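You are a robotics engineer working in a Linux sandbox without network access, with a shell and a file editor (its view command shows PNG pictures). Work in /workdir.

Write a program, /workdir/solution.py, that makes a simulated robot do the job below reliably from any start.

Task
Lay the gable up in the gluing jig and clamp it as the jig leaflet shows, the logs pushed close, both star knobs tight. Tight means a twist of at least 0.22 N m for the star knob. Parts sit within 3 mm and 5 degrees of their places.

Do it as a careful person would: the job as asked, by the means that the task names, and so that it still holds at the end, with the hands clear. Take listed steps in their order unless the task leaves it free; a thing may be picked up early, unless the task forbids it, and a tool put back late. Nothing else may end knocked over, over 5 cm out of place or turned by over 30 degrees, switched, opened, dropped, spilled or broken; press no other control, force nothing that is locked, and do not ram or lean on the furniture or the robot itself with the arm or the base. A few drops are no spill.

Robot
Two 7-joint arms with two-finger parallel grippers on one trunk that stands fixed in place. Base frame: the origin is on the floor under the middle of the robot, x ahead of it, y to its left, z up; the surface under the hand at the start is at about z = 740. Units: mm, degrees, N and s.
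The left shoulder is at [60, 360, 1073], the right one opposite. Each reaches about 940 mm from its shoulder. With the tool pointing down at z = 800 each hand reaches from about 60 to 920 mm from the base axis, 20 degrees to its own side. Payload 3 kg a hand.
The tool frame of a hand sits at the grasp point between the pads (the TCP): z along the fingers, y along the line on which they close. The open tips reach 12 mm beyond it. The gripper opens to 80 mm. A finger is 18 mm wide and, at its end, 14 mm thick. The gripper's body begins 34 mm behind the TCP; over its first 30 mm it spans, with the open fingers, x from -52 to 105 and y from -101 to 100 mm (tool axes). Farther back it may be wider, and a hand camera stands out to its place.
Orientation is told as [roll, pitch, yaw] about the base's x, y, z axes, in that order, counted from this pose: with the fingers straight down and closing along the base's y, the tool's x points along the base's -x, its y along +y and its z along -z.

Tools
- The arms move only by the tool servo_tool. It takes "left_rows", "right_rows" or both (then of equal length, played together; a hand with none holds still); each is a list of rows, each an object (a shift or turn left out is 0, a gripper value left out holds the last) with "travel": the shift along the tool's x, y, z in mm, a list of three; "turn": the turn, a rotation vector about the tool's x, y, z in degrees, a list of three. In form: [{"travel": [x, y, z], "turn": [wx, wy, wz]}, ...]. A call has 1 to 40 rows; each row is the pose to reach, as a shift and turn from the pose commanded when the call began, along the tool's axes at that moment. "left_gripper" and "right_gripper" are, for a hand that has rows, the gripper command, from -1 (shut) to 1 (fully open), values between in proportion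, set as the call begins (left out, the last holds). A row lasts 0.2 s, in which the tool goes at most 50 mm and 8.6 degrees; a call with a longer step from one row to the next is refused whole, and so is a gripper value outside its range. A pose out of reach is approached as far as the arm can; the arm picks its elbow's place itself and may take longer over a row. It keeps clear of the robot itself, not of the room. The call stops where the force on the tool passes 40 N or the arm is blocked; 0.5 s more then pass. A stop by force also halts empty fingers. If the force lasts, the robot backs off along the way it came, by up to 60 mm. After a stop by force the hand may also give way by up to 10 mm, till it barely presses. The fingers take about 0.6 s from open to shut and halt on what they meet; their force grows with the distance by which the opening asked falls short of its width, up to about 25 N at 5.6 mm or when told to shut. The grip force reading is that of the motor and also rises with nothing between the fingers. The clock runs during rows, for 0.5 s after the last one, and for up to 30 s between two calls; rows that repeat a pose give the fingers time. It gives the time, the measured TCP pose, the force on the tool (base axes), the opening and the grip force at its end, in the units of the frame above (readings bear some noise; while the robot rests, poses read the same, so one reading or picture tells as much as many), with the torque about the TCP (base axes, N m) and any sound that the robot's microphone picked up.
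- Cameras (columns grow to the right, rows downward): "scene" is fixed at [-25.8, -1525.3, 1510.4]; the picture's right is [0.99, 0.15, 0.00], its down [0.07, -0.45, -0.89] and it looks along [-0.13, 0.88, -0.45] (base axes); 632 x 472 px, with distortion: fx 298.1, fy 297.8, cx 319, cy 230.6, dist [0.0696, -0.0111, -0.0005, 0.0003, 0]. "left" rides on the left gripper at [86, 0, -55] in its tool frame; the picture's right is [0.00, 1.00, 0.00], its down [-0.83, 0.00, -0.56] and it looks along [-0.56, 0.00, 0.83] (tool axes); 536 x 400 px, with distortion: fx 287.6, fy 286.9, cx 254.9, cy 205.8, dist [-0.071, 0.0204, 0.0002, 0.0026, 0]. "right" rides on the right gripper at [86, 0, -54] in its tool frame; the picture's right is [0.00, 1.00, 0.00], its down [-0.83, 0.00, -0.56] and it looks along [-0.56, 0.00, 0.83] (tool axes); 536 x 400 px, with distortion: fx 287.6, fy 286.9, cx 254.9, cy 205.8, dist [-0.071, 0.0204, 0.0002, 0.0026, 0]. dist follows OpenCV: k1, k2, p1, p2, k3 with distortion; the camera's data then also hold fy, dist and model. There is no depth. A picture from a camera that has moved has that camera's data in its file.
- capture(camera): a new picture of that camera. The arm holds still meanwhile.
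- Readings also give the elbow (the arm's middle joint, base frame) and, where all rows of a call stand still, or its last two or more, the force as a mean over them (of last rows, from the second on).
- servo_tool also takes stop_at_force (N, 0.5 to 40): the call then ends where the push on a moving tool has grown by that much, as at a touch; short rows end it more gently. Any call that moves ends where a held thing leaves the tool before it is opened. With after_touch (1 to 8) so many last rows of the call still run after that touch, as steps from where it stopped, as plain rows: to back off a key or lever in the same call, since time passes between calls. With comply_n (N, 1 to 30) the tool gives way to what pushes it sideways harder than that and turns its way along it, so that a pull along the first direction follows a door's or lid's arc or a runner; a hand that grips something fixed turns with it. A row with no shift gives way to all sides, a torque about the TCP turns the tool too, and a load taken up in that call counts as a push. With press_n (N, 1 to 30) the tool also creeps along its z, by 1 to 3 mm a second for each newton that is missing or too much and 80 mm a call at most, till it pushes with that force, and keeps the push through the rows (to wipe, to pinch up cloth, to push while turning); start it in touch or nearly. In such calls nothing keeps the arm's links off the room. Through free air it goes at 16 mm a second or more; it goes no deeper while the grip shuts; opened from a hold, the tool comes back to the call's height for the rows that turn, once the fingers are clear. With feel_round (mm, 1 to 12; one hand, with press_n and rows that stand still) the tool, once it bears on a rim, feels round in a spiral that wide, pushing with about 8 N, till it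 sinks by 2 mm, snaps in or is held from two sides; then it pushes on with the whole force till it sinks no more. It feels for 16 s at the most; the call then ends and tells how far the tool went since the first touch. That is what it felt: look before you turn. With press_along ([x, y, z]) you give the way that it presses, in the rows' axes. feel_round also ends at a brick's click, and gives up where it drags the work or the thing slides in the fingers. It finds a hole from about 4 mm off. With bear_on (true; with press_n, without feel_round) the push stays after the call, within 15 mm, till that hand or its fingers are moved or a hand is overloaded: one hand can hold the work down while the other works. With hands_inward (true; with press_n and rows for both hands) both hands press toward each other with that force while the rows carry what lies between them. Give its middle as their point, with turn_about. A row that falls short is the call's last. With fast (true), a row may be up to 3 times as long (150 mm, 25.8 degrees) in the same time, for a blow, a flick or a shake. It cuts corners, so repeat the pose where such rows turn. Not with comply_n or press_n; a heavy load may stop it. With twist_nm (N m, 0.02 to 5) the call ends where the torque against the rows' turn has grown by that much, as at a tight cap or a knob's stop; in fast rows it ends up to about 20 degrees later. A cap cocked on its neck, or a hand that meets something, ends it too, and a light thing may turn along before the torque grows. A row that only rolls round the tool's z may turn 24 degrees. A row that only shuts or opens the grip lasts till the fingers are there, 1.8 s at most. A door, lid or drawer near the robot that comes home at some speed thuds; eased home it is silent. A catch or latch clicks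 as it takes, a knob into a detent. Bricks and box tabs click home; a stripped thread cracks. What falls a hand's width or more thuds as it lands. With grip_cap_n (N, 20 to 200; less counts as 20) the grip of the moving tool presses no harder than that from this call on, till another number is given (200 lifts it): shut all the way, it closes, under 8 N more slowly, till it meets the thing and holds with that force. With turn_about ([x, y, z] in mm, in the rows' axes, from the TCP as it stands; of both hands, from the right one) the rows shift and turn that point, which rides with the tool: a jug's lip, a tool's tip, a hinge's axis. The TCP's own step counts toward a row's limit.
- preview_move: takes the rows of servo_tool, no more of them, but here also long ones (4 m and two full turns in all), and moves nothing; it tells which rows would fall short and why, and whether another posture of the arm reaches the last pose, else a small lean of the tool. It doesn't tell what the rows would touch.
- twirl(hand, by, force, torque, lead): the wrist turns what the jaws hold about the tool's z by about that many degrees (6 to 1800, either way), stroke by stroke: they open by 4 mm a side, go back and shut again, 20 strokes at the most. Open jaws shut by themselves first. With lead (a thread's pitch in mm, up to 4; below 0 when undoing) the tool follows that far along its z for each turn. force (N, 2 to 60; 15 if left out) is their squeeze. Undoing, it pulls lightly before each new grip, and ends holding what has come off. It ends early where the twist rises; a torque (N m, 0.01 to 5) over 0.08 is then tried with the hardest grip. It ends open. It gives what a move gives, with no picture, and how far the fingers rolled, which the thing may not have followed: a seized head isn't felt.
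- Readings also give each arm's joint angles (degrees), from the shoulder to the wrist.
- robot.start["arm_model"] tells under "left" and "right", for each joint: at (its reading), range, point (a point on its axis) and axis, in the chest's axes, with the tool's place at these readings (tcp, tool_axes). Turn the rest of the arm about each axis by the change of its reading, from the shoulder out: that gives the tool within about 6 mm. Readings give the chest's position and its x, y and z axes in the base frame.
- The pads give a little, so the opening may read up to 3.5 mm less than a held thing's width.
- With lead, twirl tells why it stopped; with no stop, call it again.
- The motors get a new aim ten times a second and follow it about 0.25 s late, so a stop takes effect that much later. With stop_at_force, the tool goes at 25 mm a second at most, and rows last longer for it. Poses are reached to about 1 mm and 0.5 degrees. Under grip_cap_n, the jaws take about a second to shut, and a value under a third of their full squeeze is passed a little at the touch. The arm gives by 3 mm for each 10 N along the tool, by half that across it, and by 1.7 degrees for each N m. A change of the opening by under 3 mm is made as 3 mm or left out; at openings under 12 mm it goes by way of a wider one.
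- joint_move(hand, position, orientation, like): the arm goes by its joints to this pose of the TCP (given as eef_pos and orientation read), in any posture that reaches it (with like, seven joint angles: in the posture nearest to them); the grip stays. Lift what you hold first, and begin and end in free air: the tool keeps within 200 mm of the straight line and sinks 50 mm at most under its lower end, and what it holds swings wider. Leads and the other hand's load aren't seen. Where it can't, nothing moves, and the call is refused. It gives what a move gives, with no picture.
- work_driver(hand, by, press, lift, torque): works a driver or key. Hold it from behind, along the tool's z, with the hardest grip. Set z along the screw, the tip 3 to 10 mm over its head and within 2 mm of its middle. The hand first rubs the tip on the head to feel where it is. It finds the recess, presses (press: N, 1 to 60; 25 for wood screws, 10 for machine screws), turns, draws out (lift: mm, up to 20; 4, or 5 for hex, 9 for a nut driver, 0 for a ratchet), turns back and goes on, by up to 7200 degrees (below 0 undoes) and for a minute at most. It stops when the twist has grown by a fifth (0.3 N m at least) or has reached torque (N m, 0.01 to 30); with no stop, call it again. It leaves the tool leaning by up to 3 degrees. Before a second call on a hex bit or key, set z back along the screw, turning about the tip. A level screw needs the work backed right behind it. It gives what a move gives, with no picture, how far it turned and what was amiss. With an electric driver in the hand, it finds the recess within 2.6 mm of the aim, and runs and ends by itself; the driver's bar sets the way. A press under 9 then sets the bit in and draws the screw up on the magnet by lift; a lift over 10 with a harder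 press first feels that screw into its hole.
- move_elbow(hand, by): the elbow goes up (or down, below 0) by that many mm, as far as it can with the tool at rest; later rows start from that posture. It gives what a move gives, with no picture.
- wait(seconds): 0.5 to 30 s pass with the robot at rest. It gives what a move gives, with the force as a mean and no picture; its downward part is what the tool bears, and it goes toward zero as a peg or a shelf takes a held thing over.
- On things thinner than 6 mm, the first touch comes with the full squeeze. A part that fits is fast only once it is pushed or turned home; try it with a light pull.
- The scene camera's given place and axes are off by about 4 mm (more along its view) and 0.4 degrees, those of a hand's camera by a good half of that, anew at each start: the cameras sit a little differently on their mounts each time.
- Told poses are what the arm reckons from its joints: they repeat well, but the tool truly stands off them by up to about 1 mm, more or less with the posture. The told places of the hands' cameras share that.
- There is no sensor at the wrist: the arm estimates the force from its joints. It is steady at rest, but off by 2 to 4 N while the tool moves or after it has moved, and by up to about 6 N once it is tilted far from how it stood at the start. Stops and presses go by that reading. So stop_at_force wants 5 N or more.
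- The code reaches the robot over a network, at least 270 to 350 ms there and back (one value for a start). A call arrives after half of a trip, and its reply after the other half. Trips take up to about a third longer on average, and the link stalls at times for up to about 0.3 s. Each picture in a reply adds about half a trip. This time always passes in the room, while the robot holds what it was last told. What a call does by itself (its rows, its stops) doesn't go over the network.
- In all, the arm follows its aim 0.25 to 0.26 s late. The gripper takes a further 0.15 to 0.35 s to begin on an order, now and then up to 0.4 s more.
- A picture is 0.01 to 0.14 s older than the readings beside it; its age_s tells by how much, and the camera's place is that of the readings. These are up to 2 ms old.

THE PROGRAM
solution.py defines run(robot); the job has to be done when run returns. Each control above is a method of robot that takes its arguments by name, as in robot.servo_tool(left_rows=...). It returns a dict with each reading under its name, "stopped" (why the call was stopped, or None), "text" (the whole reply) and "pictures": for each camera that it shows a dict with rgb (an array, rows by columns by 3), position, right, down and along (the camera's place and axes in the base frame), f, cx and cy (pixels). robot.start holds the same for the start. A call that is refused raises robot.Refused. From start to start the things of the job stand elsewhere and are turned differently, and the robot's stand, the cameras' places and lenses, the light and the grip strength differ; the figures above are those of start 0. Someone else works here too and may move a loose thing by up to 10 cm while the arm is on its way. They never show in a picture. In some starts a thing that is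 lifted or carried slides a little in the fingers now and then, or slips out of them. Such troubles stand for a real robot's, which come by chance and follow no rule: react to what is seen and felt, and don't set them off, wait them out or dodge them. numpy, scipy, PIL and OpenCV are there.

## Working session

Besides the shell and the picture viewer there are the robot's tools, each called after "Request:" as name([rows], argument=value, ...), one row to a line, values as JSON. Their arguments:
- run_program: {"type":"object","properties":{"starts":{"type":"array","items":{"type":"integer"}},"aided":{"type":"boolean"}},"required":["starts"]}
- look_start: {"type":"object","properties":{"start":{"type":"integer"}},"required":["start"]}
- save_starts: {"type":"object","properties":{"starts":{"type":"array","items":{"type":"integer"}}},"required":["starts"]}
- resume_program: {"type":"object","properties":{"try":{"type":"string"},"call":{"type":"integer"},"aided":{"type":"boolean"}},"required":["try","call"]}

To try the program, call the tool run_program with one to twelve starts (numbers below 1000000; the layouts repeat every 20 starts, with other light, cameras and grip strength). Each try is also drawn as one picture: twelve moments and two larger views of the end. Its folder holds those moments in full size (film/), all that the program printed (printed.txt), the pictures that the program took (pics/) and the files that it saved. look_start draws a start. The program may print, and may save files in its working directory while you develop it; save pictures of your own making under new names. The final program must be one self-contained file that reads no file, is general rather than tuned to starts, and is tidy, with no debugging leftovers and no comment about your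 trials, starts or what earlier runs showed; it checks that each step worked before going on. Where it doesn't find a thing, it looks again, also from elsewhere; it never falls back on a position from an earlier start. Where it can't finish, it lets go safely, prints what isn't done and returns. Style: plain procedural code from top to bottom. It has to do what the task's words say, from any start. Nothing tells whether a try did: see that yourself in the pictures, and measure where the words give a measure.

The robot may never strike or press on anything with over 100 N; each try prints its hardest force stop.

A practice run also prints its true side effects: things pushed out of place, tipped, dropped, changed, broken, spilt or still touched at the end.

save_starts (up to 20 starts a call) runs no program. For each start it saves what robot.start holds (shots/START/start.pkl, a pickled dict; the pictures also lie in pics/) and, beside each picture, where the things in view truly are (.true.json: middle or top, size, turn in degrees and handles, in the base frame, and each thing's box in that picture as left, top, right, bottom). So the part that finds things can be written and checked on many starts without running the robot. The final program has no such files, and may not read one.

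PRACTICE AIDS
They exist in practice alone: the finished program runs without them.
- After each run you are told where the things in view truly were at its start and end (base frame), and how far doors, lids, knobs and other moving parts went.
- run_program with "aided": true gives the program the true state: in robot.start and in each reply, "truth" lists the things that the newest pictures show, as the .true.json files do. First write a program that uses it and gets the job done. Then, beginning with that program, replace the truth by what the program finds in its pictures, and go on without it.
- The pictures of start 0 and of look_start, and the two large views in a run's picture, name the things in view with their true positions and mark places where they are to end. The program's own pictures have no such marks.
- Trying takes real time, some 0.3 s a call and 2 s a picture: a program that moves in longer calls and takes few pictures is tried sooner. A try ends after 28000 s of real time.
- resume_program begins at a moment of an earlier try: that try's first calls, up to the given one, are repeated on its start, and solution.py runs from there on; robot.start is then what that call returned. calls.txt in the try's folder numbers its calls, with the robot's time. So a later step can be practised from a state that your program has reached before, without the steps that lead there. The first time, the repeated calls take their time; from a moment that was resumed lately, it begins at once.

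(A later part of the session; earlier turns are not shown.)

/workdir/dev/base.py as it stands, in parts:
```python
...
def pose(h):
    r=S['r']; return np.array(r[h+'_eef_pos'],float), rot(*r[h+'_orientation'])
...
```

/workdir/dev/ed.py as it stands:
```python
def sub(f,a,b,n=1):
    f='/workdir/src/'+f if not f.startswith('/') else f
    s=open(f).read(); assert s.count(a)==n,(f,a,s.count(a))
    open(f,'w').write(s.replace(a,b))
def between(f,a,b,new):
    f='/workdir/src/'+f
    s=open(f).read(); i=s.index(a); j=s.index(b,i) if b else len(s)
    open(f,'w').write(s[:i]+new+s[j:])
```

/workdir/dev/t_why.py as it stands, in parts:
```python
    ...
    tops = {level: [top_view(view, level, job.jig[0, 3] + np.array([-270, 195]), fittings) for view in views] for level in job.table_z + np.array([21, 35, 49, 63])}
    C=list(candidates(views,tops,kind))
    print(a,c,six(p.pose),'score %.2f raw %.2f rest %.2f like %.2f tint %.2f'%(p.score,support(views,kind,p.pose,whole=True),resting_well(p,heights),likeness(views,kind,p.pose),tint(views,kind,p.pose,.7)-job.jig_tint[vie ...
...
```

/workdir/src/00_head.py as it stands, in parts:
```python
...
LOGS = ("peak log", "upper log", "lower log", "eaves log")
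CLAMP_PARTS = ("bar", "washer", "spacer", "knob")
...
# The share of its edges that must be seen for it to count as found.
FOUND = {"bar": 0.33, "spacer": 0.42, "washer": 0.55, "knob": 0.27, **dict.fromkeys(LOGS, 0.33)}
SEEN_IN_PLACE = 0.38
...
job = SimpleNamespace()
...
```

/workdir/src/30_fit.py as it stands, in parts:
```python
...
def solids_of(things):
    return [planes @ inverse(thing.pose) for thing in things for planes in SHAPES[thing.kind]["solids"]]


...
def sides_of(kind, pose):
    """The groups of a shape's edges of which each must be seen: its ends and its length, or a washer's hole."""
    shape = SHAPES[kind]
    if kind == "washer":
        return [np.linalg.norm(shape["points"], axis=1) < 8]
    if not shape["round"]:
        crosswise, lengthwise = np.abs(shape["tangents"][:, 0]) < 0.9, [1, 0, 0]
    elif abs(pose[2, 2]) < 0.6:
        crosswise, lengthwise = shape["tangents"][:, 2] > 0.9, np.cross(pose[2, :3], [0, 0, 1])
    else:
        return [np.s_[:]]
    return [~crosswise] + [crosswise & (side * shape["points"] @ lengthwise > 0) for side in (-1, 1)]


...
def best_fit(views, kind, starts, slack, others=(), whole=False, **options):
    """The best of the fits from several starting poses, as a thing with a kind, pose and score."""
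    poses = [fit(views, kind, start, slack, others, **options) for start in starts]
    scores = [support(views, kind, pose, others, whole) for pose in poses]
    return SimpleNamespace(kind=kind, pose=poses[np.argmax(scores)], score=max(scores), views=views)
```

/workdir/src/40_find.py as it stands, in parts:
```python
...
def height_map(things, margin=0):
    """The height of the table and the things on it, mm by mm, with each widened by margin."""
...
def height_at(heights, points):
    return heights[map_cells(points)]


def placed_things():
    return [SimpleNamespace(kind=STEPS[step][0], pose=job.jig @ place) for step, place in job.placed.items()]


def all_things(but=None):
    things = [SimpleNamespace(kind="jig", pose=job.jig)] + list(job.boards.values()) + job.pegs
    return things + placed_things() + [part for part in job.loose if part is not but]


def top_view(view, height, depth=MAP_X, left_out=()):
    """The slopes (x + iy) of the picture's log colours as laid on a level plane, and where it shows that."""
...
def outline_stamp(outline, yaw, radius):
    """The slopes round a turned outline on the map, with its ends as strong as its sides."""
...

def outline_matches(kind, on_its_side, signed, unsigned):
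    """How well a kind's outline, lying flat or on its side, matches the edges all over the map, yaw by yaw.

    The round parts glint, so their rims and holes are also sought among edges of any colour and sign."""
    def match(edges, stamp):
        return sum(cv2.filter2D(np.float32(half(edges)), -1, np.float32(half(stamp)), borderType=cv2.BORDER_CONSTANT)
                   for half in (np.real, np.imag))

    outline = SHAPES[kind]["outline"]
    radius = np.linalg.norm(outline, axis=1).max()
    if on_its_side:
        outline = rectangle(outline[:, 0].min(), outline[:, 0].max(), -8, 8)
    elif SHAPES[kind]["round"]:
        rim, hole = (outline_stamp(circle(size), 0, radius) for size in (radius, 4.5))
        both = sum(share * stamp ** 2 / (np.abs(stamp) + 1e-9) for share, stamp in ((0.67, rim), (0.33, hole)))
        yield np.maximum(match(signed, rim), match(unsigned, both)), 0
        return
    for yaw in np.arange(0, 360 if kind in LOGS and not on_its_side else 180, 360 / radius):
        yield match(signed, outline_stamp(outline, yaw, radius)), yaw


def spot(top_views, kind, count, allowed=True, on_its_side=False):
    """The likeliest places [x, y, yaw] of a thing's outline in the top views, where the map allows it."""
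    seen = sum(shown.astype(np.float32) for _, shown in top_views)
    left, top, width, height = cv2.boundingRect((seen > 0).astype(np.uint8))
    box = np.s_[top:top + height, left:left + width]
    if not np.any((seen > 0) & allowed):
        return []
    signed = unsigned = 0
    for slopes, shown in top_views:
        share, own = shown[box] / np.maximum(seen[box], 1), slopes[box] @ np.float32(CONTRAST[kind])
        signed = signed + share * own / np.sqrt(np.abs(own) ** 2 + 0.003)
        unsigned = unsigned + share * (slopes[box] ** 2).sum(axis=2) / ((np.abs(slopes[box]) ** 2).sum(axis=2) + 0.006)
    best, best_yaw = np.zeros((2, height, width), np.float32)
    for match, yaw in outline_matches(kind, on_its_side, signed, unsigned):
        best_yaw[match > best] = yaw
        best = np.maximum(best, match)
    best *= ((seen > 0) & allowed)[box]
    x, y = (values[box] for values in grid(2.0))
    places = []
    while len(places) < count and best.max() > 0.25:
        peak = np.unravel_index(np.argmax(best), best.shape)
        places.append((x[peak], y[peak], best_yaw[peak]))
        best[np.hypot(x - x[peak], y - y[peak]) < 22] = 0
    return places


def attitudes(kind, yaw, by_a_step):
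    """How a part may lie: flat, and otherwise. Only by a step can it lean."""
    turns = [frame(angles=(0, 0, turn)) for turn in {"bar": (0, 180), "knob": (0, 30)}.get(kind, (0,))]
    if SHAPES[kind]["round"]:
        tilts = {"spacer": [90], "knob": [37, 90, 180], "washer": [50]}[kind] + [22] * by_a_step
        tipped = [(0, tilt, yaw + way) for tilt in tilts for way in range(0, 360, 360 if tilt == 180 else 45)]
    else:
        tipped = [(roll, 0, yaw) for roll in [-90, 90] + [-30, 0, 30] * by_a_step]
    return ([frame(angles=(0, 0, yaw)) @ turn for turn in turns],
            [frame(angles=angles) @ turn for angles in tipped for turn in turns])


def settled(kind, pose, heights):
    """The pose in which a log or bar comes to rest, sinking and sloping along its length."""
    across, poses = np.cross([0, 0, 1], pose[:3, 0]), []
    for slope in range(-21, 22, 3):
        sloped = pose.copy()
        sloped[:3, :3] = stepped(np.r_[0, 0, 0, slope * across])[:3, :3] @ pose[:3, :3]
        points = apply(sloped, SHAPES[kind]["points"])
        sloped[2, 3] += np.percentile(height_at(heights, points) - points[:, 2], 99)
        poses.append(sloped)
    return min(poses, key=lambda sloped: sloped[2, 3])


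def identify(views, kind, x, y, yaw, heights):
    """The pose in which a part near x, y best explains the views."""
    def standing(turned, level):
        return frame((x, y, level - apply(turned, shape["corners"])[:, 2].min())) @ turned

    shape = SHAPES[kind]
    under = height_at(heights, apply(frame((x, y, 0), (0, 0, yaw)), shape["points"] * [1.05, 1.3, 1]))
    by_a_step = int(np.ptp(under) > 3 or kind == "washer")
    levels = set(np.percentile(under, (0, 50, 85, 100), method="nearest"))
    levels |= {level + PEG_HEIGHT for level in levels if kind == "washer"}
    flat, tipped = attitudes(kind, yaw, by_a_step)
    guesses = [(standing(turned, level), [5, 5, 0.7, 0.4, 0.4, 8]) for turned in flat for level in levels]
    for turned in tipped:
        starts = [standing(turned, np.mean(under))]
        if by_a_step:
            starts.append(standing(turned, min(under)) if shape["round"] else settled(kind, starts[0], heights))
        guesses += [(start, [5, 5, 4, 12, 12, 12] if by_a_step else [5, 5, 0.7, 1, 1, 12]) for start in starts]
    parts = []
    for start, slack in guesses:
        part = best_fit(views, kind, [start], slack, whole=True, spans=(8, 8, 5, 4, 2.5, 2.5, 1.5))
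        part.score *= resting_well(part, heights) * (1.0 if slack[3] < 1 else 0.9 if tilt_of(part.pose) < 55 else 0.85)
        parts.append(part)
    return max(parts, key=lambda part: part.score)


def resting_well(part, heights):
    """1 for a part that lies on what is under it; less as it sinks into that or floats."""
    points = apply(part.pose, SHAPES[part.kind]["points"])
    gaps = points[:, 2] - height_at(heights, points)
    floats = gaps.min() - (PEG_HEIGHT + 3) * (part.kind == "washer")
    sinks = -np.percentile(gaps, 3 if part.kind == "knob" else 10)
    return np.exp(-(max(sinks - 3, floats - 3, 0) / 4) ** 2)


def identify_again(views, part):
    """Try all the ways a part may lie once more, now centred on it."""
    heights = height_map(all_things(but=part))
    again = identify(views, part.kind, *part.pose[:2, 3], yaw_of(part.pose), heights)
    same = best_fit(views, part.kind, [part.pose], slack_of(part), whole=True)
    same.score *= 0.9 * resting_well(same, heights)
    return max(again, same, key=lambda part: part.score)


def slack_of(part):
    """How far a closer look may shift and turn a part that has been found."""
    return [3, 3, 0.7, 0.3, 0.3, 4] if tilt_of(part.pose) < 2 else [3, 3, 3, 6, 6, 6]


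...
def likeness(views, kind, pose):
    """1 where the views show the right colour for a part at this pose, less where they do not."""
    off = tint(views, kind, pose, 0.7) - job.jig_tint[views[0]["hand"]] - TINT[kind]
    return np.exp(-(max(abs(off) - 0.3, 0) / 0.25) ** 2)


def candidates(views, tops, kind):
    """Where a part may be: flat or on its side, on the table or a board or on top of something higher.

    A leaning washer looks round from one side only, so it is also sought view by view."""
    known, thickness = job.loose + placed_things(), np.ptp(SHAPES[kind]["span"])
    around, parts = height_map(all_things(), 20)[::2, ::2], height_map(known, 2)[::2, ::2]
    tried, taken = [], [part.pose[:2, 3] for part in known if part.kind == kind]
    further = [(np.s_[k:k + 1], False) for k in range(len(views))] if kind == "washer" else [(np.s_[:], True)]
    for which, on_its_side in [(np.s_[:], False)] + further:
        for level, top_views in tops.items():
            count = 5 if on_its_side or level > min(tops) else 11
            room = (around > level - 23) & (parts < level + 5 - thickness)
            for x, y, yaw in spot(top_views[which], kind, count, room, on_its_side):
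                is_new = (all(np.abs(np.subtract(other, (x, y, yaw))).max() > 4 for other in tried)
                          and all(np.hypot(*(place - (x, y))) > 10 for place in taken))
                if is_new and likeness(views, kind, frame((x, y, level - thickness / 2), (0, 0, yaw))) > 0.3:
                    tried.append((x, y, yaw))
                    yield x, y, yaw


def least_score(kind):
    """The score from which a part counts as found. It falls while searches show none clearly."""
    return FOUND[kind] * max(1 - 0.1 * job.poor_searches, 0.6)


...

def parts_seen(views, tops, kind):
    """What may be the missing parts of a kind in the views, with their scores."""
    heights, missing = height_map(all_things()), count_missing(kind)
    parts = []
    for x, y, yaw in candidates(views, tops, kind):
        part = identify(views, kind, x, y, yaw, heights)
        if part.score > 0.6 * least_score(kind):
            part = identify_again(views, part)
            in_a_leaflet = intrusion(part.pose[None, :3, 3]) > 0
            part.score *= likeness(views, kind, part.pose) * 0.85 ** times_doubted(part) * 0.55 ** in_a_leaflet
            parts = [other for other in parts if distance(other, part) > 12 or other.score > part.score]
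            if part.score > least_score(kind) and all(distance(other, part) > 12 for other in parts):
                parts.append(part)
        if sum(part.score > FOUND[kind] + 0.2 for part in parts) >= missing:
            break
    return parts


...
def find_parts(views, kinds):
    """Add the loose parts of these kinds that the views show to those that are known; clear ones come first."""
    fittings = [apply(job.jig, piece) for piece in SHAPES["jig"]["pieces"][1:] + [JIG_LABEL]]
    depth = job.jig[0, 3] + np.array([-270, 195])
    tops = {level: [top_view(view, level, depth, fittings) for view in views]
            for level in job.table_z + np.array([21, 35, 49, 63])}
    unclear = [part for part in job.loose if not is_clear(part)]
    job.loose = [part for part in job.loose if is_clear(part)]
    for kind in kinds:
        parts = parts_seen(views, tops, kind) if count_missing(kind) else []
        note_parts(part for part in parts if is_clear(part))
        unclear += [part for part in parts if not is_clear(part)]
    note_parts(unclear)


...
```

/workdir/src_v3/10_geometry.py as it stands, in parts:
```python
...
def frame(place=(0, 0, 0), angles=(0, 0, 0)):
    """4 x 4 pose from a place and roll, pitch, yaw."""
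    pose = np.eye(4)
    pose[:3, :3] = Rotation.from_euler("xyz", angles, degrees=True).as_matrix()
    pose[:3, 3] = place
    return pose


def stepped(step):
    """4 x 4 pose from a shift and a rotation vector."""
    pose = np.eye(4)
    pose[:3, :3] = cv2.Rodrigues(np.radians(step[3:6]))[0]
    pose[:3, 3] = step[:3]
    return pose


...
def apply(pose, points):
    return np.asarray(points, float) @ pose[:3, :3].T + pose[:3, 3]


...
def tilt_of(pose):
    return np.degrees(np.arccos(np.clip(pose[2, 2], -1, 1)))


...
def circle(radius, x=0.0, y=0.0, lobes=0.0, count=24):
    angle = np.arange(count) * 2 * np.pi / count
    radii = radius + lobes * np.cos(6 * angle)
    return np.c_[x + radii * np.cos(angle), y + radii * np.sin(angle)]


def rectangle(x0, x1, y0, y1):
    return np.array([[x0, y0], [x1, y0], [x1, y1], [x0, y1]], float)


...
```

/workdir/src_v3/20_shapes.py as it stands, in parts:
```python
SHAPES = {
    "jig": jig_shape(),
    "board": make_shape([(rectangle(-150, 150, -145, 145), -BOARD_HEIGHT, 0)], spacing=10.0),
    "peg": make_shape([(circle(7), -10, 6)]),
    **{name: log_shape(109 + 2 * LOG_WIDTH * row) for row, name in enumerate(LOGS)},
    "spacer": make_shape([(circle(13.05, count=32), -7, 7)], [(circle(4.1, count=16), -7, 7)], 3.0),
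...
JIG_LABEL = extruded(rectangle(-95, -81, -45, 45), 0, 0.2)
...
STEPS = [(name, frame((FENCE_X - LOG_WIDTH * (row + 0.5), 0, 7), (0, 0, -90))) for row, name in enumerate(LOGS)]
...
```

```bash
cd /workdir; export OMP_NUM_THREADS=1 OPENBLAS_NUM_THREADS=1; cat > /tmp/e.py <<'E'
exec(open('/workdir/dev/ed.py').read())
between('40_find.py','def outline_matches(','def spot(','''def outline_matches(kind, tipped, signed, unsigned):
    """How well a kind's outline, lying flat or tipped, matches the edges all over the map, yaw by yaw.

    The round parts glint, so their rims and holes are also sought among edges of any colour and sign."""
    def match(edges, stamp):
        return sum(cv2.filter2D(np.float32(half(edges)), -1, np.float32(half(stamp)), borderType=cv2.BORDER_CONSTANT)
                   for half in (np.real, np.imag))

    outline = SHAPES[kind]["outline"]
    radius = np.linalg.norm(outline, axis=1).max()
    if kind == "washer" or (SHAPES[kind]["round"] and not tipped):
        for narrowing, yaw in [(1, 0)] + [(0.75, yaw) for yaw in (0, 45, 90, 135)] * tipped:
            rim, hole = (outline_stamp(circle(size) * [1, narrowing], yaw, radius) for size in (radius, 4.5))
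            both = sum(share * stamp ** 2 / (np.abs(stamp) + 1e-9) for share, stamp in ((0.67, rim), (0.33, hole)))
            yield np.maximum(match(signed, rim) * (not tipped), match(unsigned, both)), 0
    else:
        outline = rectangle(outline[:, 0].min(), outline[:, 0].max(), -8, 8) if tipped else outline
        for yaw in np.arange(0, 360 if kind in LOGS and not tipped else 180, 360 / radius):
            yield match(signed, outline_stamp(outline, yaw, radius)), yaw


''')
sub('40_find.py','def spot(top_views, kind, count, allowed=True, on_its_side=False):','def spot(top_views, kind, count, allowed=True, tipped=False):')
sub('40_find.py','outline_matches(kind, on_its_side, signed, unsigned)','outline_matches(kind, tipped, signed, unsigned)')
sub('40_find.py','''        unsigned = unsigned + share * (slopes[box] ** 2).sum(axis=2) / ((np.abs(slopes[box]) ** 2).sum(axis=2) + 0.006)
''','''        strength = (np.abs(slopes[box]) ** 2).sum(axis=2) + (0.001 if tipped else 0.006)
        unsigned = unsigned + share * (slopes[box] ** 2).sum(axis=2) / strength
''')
between('40_find.py','def attitudes(','def settled(','''def attitudes(kind, yaw, by_a_step):
    """How a part may lie: flat, and otherwise. Only by a step can it lean."""
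    turns = [frame(angles=(0, 0, turn)) for turn in {"bar": (0, 180), "knob": (0, 30)}.get(kind, (0,))]
    flat = [(0, 0, yaw)] + [(0, 180, yaw)] * (kind == "knob")
    if SHAPES[kind]["round"]:
        tilts = {"spacer": [90], "knob": [37, 90], "washer": [50]}[kind] + [22] * by_a_step
        tipped = [(0, tilt, yaw + way) for tilt in tilts for way in range(0, 360, 45)]
    else:
        tipped = [(roll, 0, yaw) for roll in [-90, 90] + [-30, 0, 30] * by_a_step]
    return [[frame(angles=angles) @ turn for angles in group for turn in turns] for group in (flat, tipped)]


''')
between('40_find.py','''    for turned in tipped:
''','''def resting_well(''','''    for turned in tipped:
        starts = [standing(turned, np.mean(under))]
        if by_a_step and not shape["round"]:
            starts.append(settled(kind, starts[0], heights))
        elif np.ptp(under) > 6:
            starts.append(standing(turned, min(under)))
        guesses += [(start, [5, 5, 4, 12, 12, 12] if by_a_step else [5, 5, 0.7, 1, 1, 12]) for start in starts]
    parts, others = [], solids_near(x, y)
    for start, slack in guesses:
        part = best_fit(views, kind, [start], slack, others, whole=True, spans=(8, 8, 5, 4, 2.5, 2.5, 1.5))
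        part.score *= resting_well(part, heights) * (1.0 if slack[3] < 1 else 0.9 if tilt_of(part.pose) < 55 else 0.85)
        parts.append(part)
    return max(parts, key=lambda part: part.score)


def solids_near(x, y):
    """The placed parts above the logs, where they may hide a part at x, y."""
    return solids_of(thing for thing in placed_things()
                     if thing.kind in CLAMP_PARTS and np.hypot(*(thing.pose[:2, 3] - (x, y))) < 90)


''')
sub('40_find.py','same = best_fit(views, part.kind, [part.pose], slack_of(part), whole=True)','same = best_fit(views, part.kind, [part.pose], slack_of(part), solids_near(*part.pose[:2, 3]), whole=True)')
sub('40_find.py','return [3, 3, 0.7, 0.3, 0.3, 4] if tilt_of(part.pose) < 2 else','return [3, 3, 0.7, 0.3, 0.3, 4] if not 2 < tilt_of(part.pose) < 178 else')
between('40_find.py','def candidates(','def least_score(','''def candidates(views, kind):
    """Where a part may be: flat or tipped, on the table or a board or on top of something higher.

    A leaning washer looks round from one side only, so it is sought view by view."""
    known, thickness = job.loose + placed_things(), np.ptp(SHAPES[kind]["span"])
    around, parts = height_map(all_things(), 20)[::2, ::2], height_map(known, 2)[::2, ::2]
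    fittings = [apply(job.jig, piece) for piece in SHAPES["jig"]["pieces"][1:] + [JIG_LABEL] if kind != "washer"]
    tried, taken = [], [part.pose[:2, 3] for part in known if part.kind == kind]
    for tipped, group in [(False, views)] + ([(True, [view]) for view in views] if kind == "washer" else [(True, views)]):
        for height in (21, 35, 49, 63):
            level = job.table_z + height
            tops = [top_view(view, level, job.jig[0, 3] + np.array([-270, 195]), fittings) for view in group]
            room = (around > level - 23) & (parts < level + 5 - thickness)
            for x, y, yaw in spot(tops, kind, 5 if tipped or height > 21 else 11, room, tipped):
                is_new = (all(np.abs(np.subtract(other, (x, y, yaw))).max() > 4 for other in tried)
                          and all(np.hypot(*(place - (x, y))) > 10 for place in taken))
                if is_new and likeness(views, kind, frame((x, y, level - thickness / 2), (0, 0, yaw))) > 0.3:
                    tried.append((x, y, yaw))
                    yield x, y, yaw


''')
sub('40_find.py','def parts_seen(views, tops, kind):','def parts_seen(views, kind):')
sub('40_find.py','candidates(views, tops, kind):','candidates(views, kind):')
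sub('40_find.py','parts_seen(views, tops, kind) if','parts_seen(views, kind) if')
between('40_find.py','''    fittings = [apply(job.jig, piece) for piece in SHAPES["jig"]["pieces"][1:] + [JIG_LABEL]]
    depth''','    unclear = [part','')
sub('00_head.py','"washer": 0.55','"washer": 0.48')
s=open('/workdir/dev/t_why.py').read().replace('candidates(views,tops,kind)','candidates(views,kind)'); s='\n'.join(l for l in s.split('\n') if 'tops = ' not in l); open('/workdir/dev/t_why.py','w').write(s)
E
python /tmp/e.py; time dev/reg.sh dev/r_023.txt $(grep -v '190_603' dev/hard23.txt); cut -c1-230 dev/r_023.txt
```

```text
19 sets, found 24, 378 s
MISS 9 FALSE 4 BAD 0 
023:181_470 y0 1s 1 
023:182_311 y-1 7s 1 
023:182_345 y-45 7s 1 
023:184_351 y-19 9s 1 
023:184_385 y-66 28s 0 FALSE washer [139,-306,758,0,0,0] 0.54 | MISS washer [27,-41,797] T49 n3
023:185_422 y-323 21s 2 FALSE washer [-90,-22,765,-21,35,-47] 0.53 | MISS washer [-1,-220,759] T53 n4
023:185_456 y-368 18s 2 MISS washer [-1,-220,759] T53 n2
023:185_464 y-43 22s 0 MISS washer [-1,-220,759] T53 n2
023:186_360 y-328 4s 1 
023:186_397 y-3 71s 0 
023:187_377 y-324 5s 4 
023:187_403 y0 26s 1 FALSE washer [103,-256,760,0,0,0] 0.54 | MISS washer [31,13,768] T29 n4
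023:187_479 y0 28s 0 FALSE washer [102,-257,760,0,0,0] 0.55 | MISS washer [31,13,768] T29 n4
023:188_393 y0 7s 1 
023:189_407 y-325 26s 4 
023:189_430 y-325 26s 2 MISS washer [1,-220,761] T90 n4
023:189_464 y-370 21s 2 MISS washer [1,-220,761] T90 n3
023:189_472 y-56 24s 0 MISS washer [1,-220,761] T90 n2
023:190_332 y-7 27s 1 
real	3m37.519s
user	6m19.703s
sys	0m2.361s
```

```bash
cd /workdir; export OMP_NUM_THREADS=1 OPENBLAS_NUM_THREADS=1; python dev/t_why.py 023_start185_422:washer 023_start187_479:washer 023_start184_385:washer 023_start185_422:washer:-90,-22,765,-21,35,-47 023_start187_479:washer:102,-257,760,0,0,0  023_start186_397:knob:33,-34,802,180,0,0 2>&1 | cut -c1-250
```

```text
  first [ 467.55 -149.89  760.39   -8.27   49.09 -125.6 ] 0.49
023_start185_422:washer [ 468. -150.  759.] [ 467.53 -149.98  760.51   -9.45   50.17 -126.14] score 0.50 raw 0.56 rest 1.00 like 1.00 tint -0.61 cands [(26, -8, -2, 0), (32, 0, 2, 0)] 41
  first [601.38  34.8  779.28 -16.3   55.68 102.02] 0.18
023_start187_479:washer [601.  33. 768.] [601.66  34.1  770.99  10.44  38.93 -34.49] score 0.21 raw 0.23 rest 1.00 like 1.00 tint -0.45 cands [(25, 9, -3, 0), (29, -3, 1, 0), (34, -7, 25, 0)] 60
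  first [ 647.52   79.24  796.72   24.45   42.68 -105.44] 0.72
023_start184_385:washer [647.  79. 797.] [ 647.47   79.21  796.75   25.43   43.16 -105.34] score 0.73 raw 0.81 rest 1.00 like 1.00 tint -0.60 cands [(19, -1, -1, 0), (23, 25, -13, 0), (26, 15, -9, 0), (28, 5, -3, 0), (34, 1, 21, 0), (38, 1, 5, 0)] 54
023_start185_422:washer:-90,-22,765,-21,35,-47 [379.  48. 765.] [379.04  48.05 765.05 -21.05  35.   -47.  ] score 0.59 raw 0.59 rest 0.98 like 1.00 tint -0.43 cands [(0, 3, -12, 0), (6, 5, 16, 0), (12, 1, -24, 0), (15, 1, -2, 0), (21, 27, -10, 0), (2
023_start187_479:washer:102,-257,760,0,0,0 [ 672. -237.  760.] [ 672.31 -236.59  759.87   -0.06   -0.01   -0.  ] score 0.55 raw 0.55 rest 1.00 like 1.00 tint -0.70 cands [(2, 0, 1, 0), (5, -6, 25, 0)] 60
023_start186_397:knob:33,-34,802,180,0,0 [502.  87. 802.] [ 502.47   85.63  802.17 -179.73    0.43    0.04] score 0.27 raw 0.27 rest 1.00 like 1.00 tint -0.67 cands [(10, 6, -15, 0), (17, 0, -9, 0), (22, 6, -15, 38), (27, 4, -15, 19), (30, -8, -1, 0)
```

View /tmp/a.png

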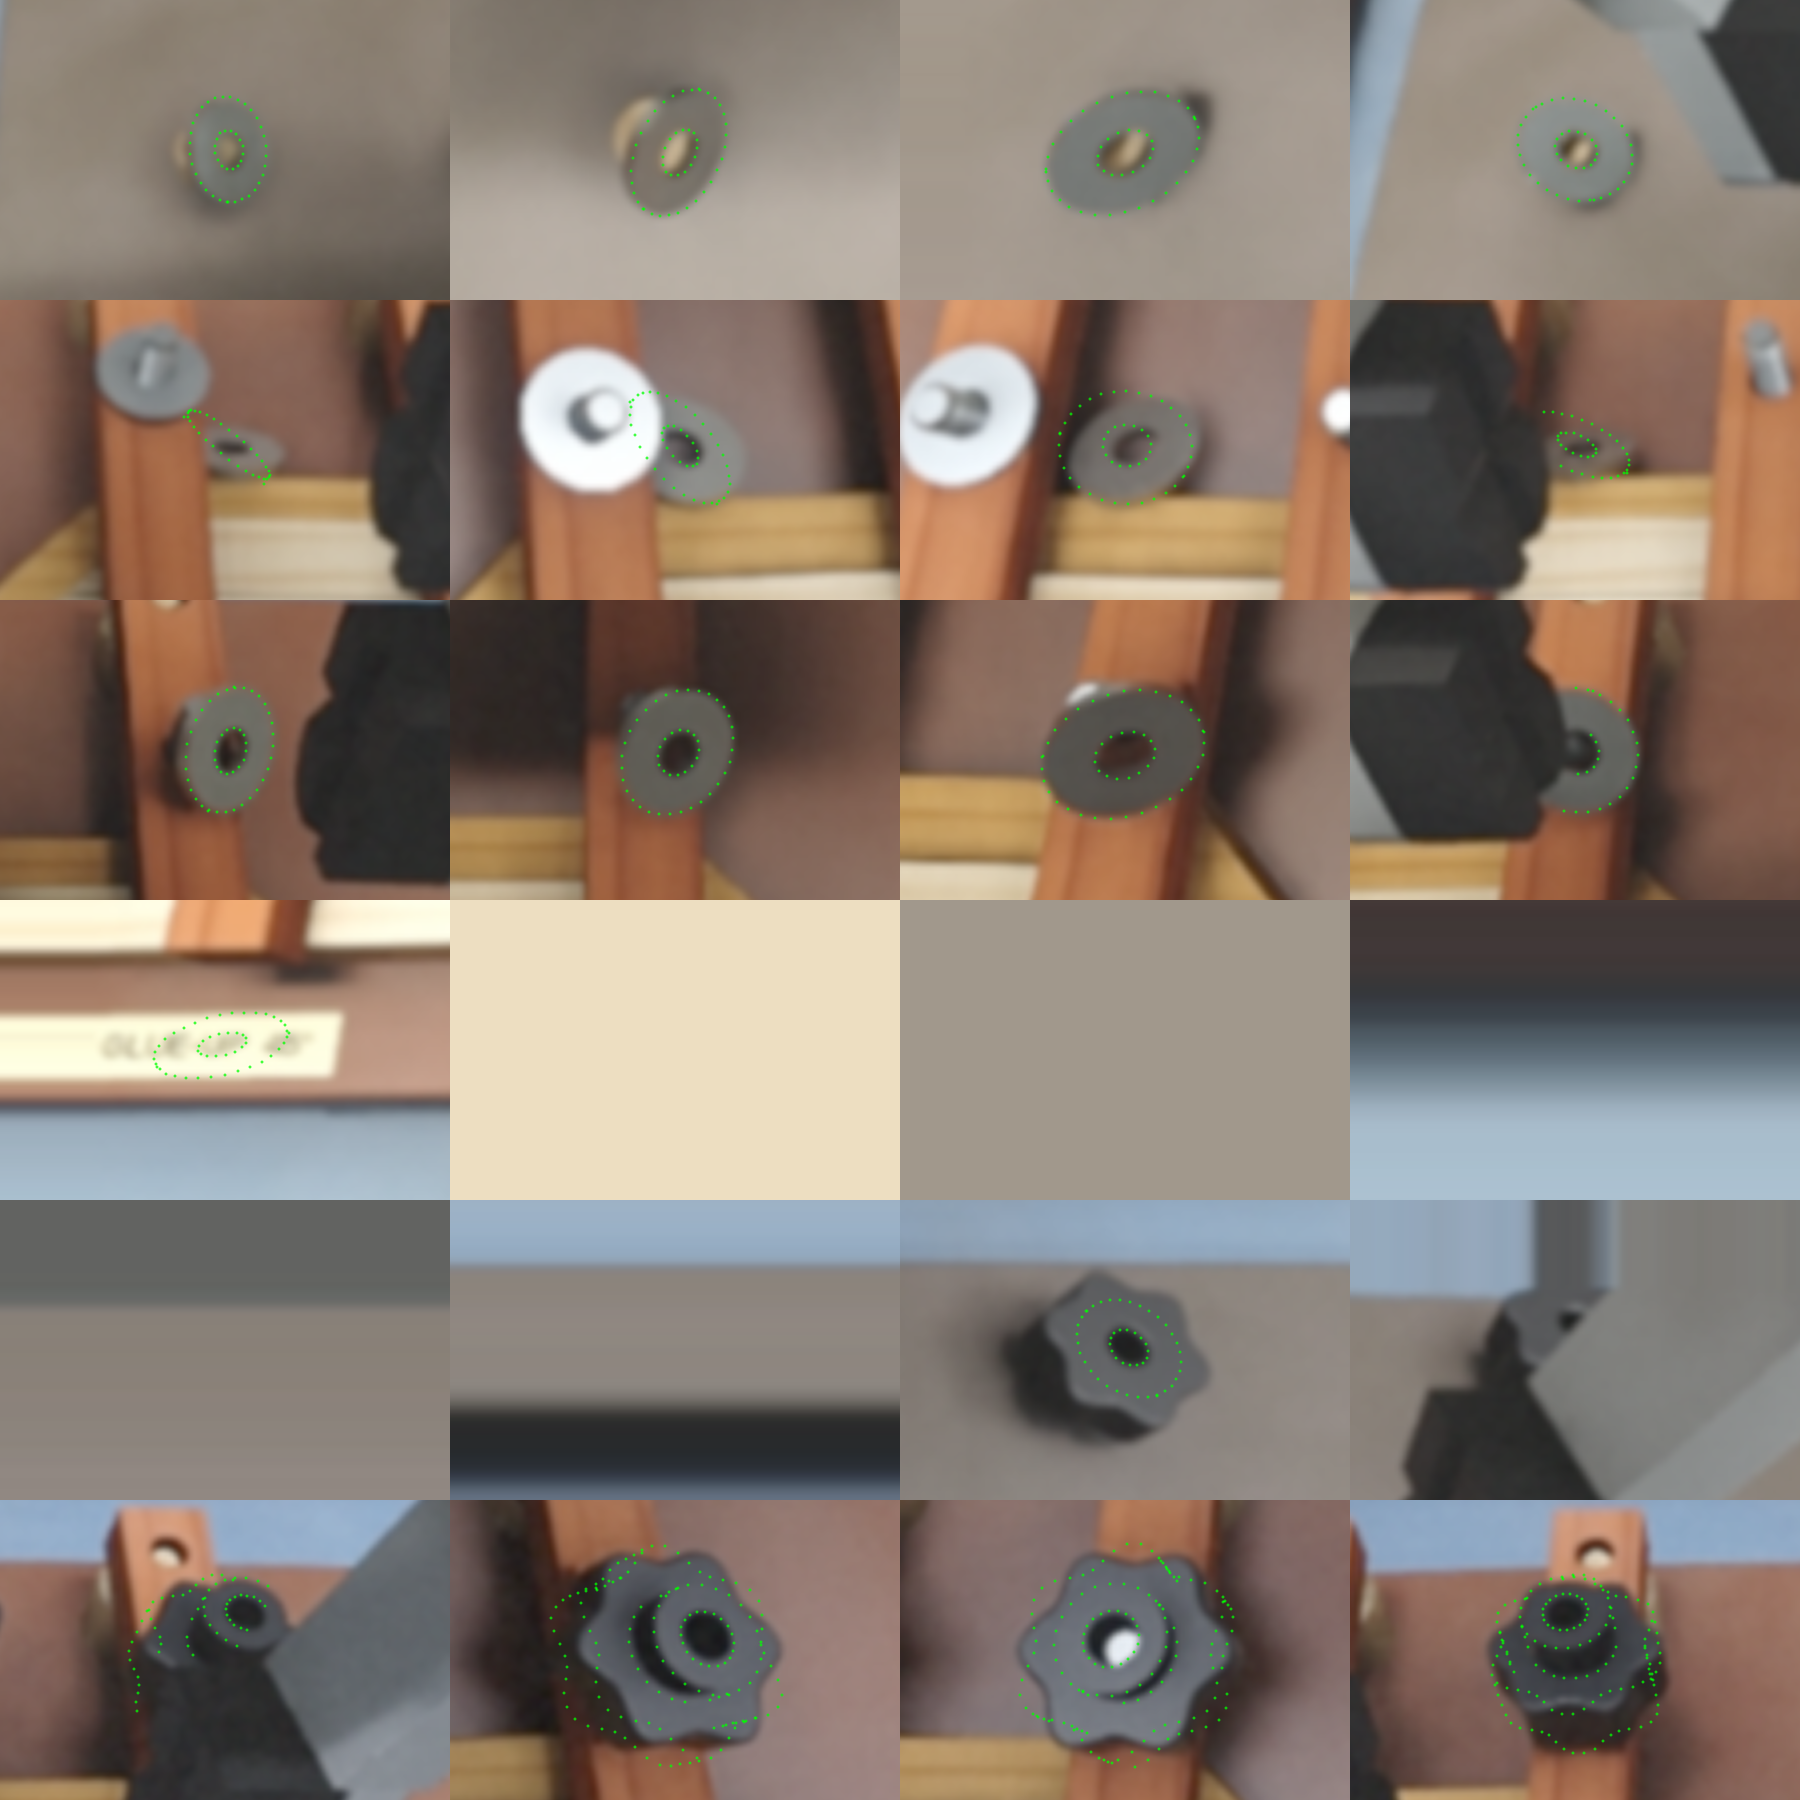

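```bash
cd /workdir; export OMP_NUM_THREADS=1 OPENBLAS_NUM_THREADS=1; cat > /tmp/e.py <<'E'
exec(open('/workdir/dev/ed.py').read())
sub('30_fit.py','''        return [np.linalg.norm(shape["points"], axis=1) < 8]
''','''        hole = np.linalg.norm(shape["points"], axis=1) < 8
        return [hole, ~hole]
''')
sub('30_fit.py',"its ends and its length, or a washer's hole.","ends and length, or a washer's hole and rim.")
between('40_find.py','def settled(','def identify(','''def settled(kind, pose, heights):
    """The pose in which a part comes to rest as it sinks; a log or bar may slope along its length."""
    across, poses = np.cross([0, 0, 1], pose[:3, 0]), []
    for slope in [0] if SHAPES[kind]["round"] else range(-21, 22, 3):
        sloped = pose.copy()
        sloped[:3, :3] = stepped(np.r_[0, 0, 0, slope * across])[:3, :3] @ pose[:3, :3]
        points = apply(sloped, SHAPES[kind]["points"])
        sloped[2, 3] += np.percentile(height_at(heights, points) - points[:, 2], 75 if SHAPES[kind]["round"] else 99)
        poses.append(sloped)
    return min(poses, key=lambda sloped: sloped[2, 3])


''')
sub('40_find.py','''        if by_a_step and not shape["round"]:
            starts.append(settled(kind, starts[0], heights))
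        elif np.ptp(under) > 6:
            starts.append(standing(turned, min(under)))
''','''        starts += [settled(kind, starts[0], heights)] if np.ptp(under) > 3 else []
''')
sub('40_find.py','''    fittings = [apply(job.jig, piece) for piece in SHAPES["jig"]["pieces"][1:] + [JIG_LABEL] if kind != "washer"]
    tried, taken = [], [part.pose[:2, 3] for part in known if part.kind == kind]
''','''    fittings = [apply(job.jig, piece) for piece in SHAPES["jig"]["pieces"][1:] * (kind != "washer") + [JIG_LABEL]]
    tried, taken = [], [part.pose[:2, 3] for part in known if part.kind == kind]
''')
sub('40_find.py','''                    tried.append((x, y, yaw))
                    yield x, y, yaw
''','''                    tried.append((x, y, yaw))
                    yield x, y, yaw
    awaited, place = STEPS[len(job.placed)]
    if kind == awaited and SHAPES[kind]["round"]:
        yield *(job.jig @ place)[:2, 3], 0
''')
sub('40_find.py','on the table or a board or on top of something higher.','on the table, a board or something higher, or on its post.')
E
python /tmp/e.py; python dev/t_why.py 023_start187_479:washer:31,13,768,0,29,0 | cut -c1-200;  time dev/reg.sh dev/r_023.txt $(grep -v '190_603\|189_4[367]\|182_\|181_\|188_' dev/hard23.txt); cut -c1-230 dev/r_023.txt
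```

```text
023_start187_479:washer:31,13,768,0,29,0 [601.  33. 768.] [601.65  32.58 769.07  -0.01  28.92   0.  ] score 0.50 raw 0.50 rest 0.00 like 1.00 tint -0.43 cands [(24, 9, -3, 0), (28, -3, 1, 0), (34, -7,
12 sets, found 18, 282 s
MISS 4 FALSE 1 BAD 0 
023:184_351 y-19 9s 1 
023:184_385 y-66 29s 1 
023:185_422 y-323 20s 3 washer 0.50 e1.6 T51/53 Y0 n4
023:185_456 y-368 18s 2 MISS washer [-1,-220,759] T53 n2
023:185_464 y-43 21s 0 MISS washer [-1,-220,759] T53 n2
023:186_360 y-328 4s 1 
023:186_397 y-3 72s 0 FALSE knob [34,-36,802,-180,0,-30] 0.57
023:187_377 y-324 5s 4 
023:187_403 y0 27s 1 MISS washer [31,13,768] T29 n4
023:187_479 y0 28s 0 MISS washer [31,13,768] T29 n4
023:189_407 y-325 26s 4 
023:190_332 y-7 23s 1 
real	2m58.138s
user	4m44.235s
sys	0m1.466s
```

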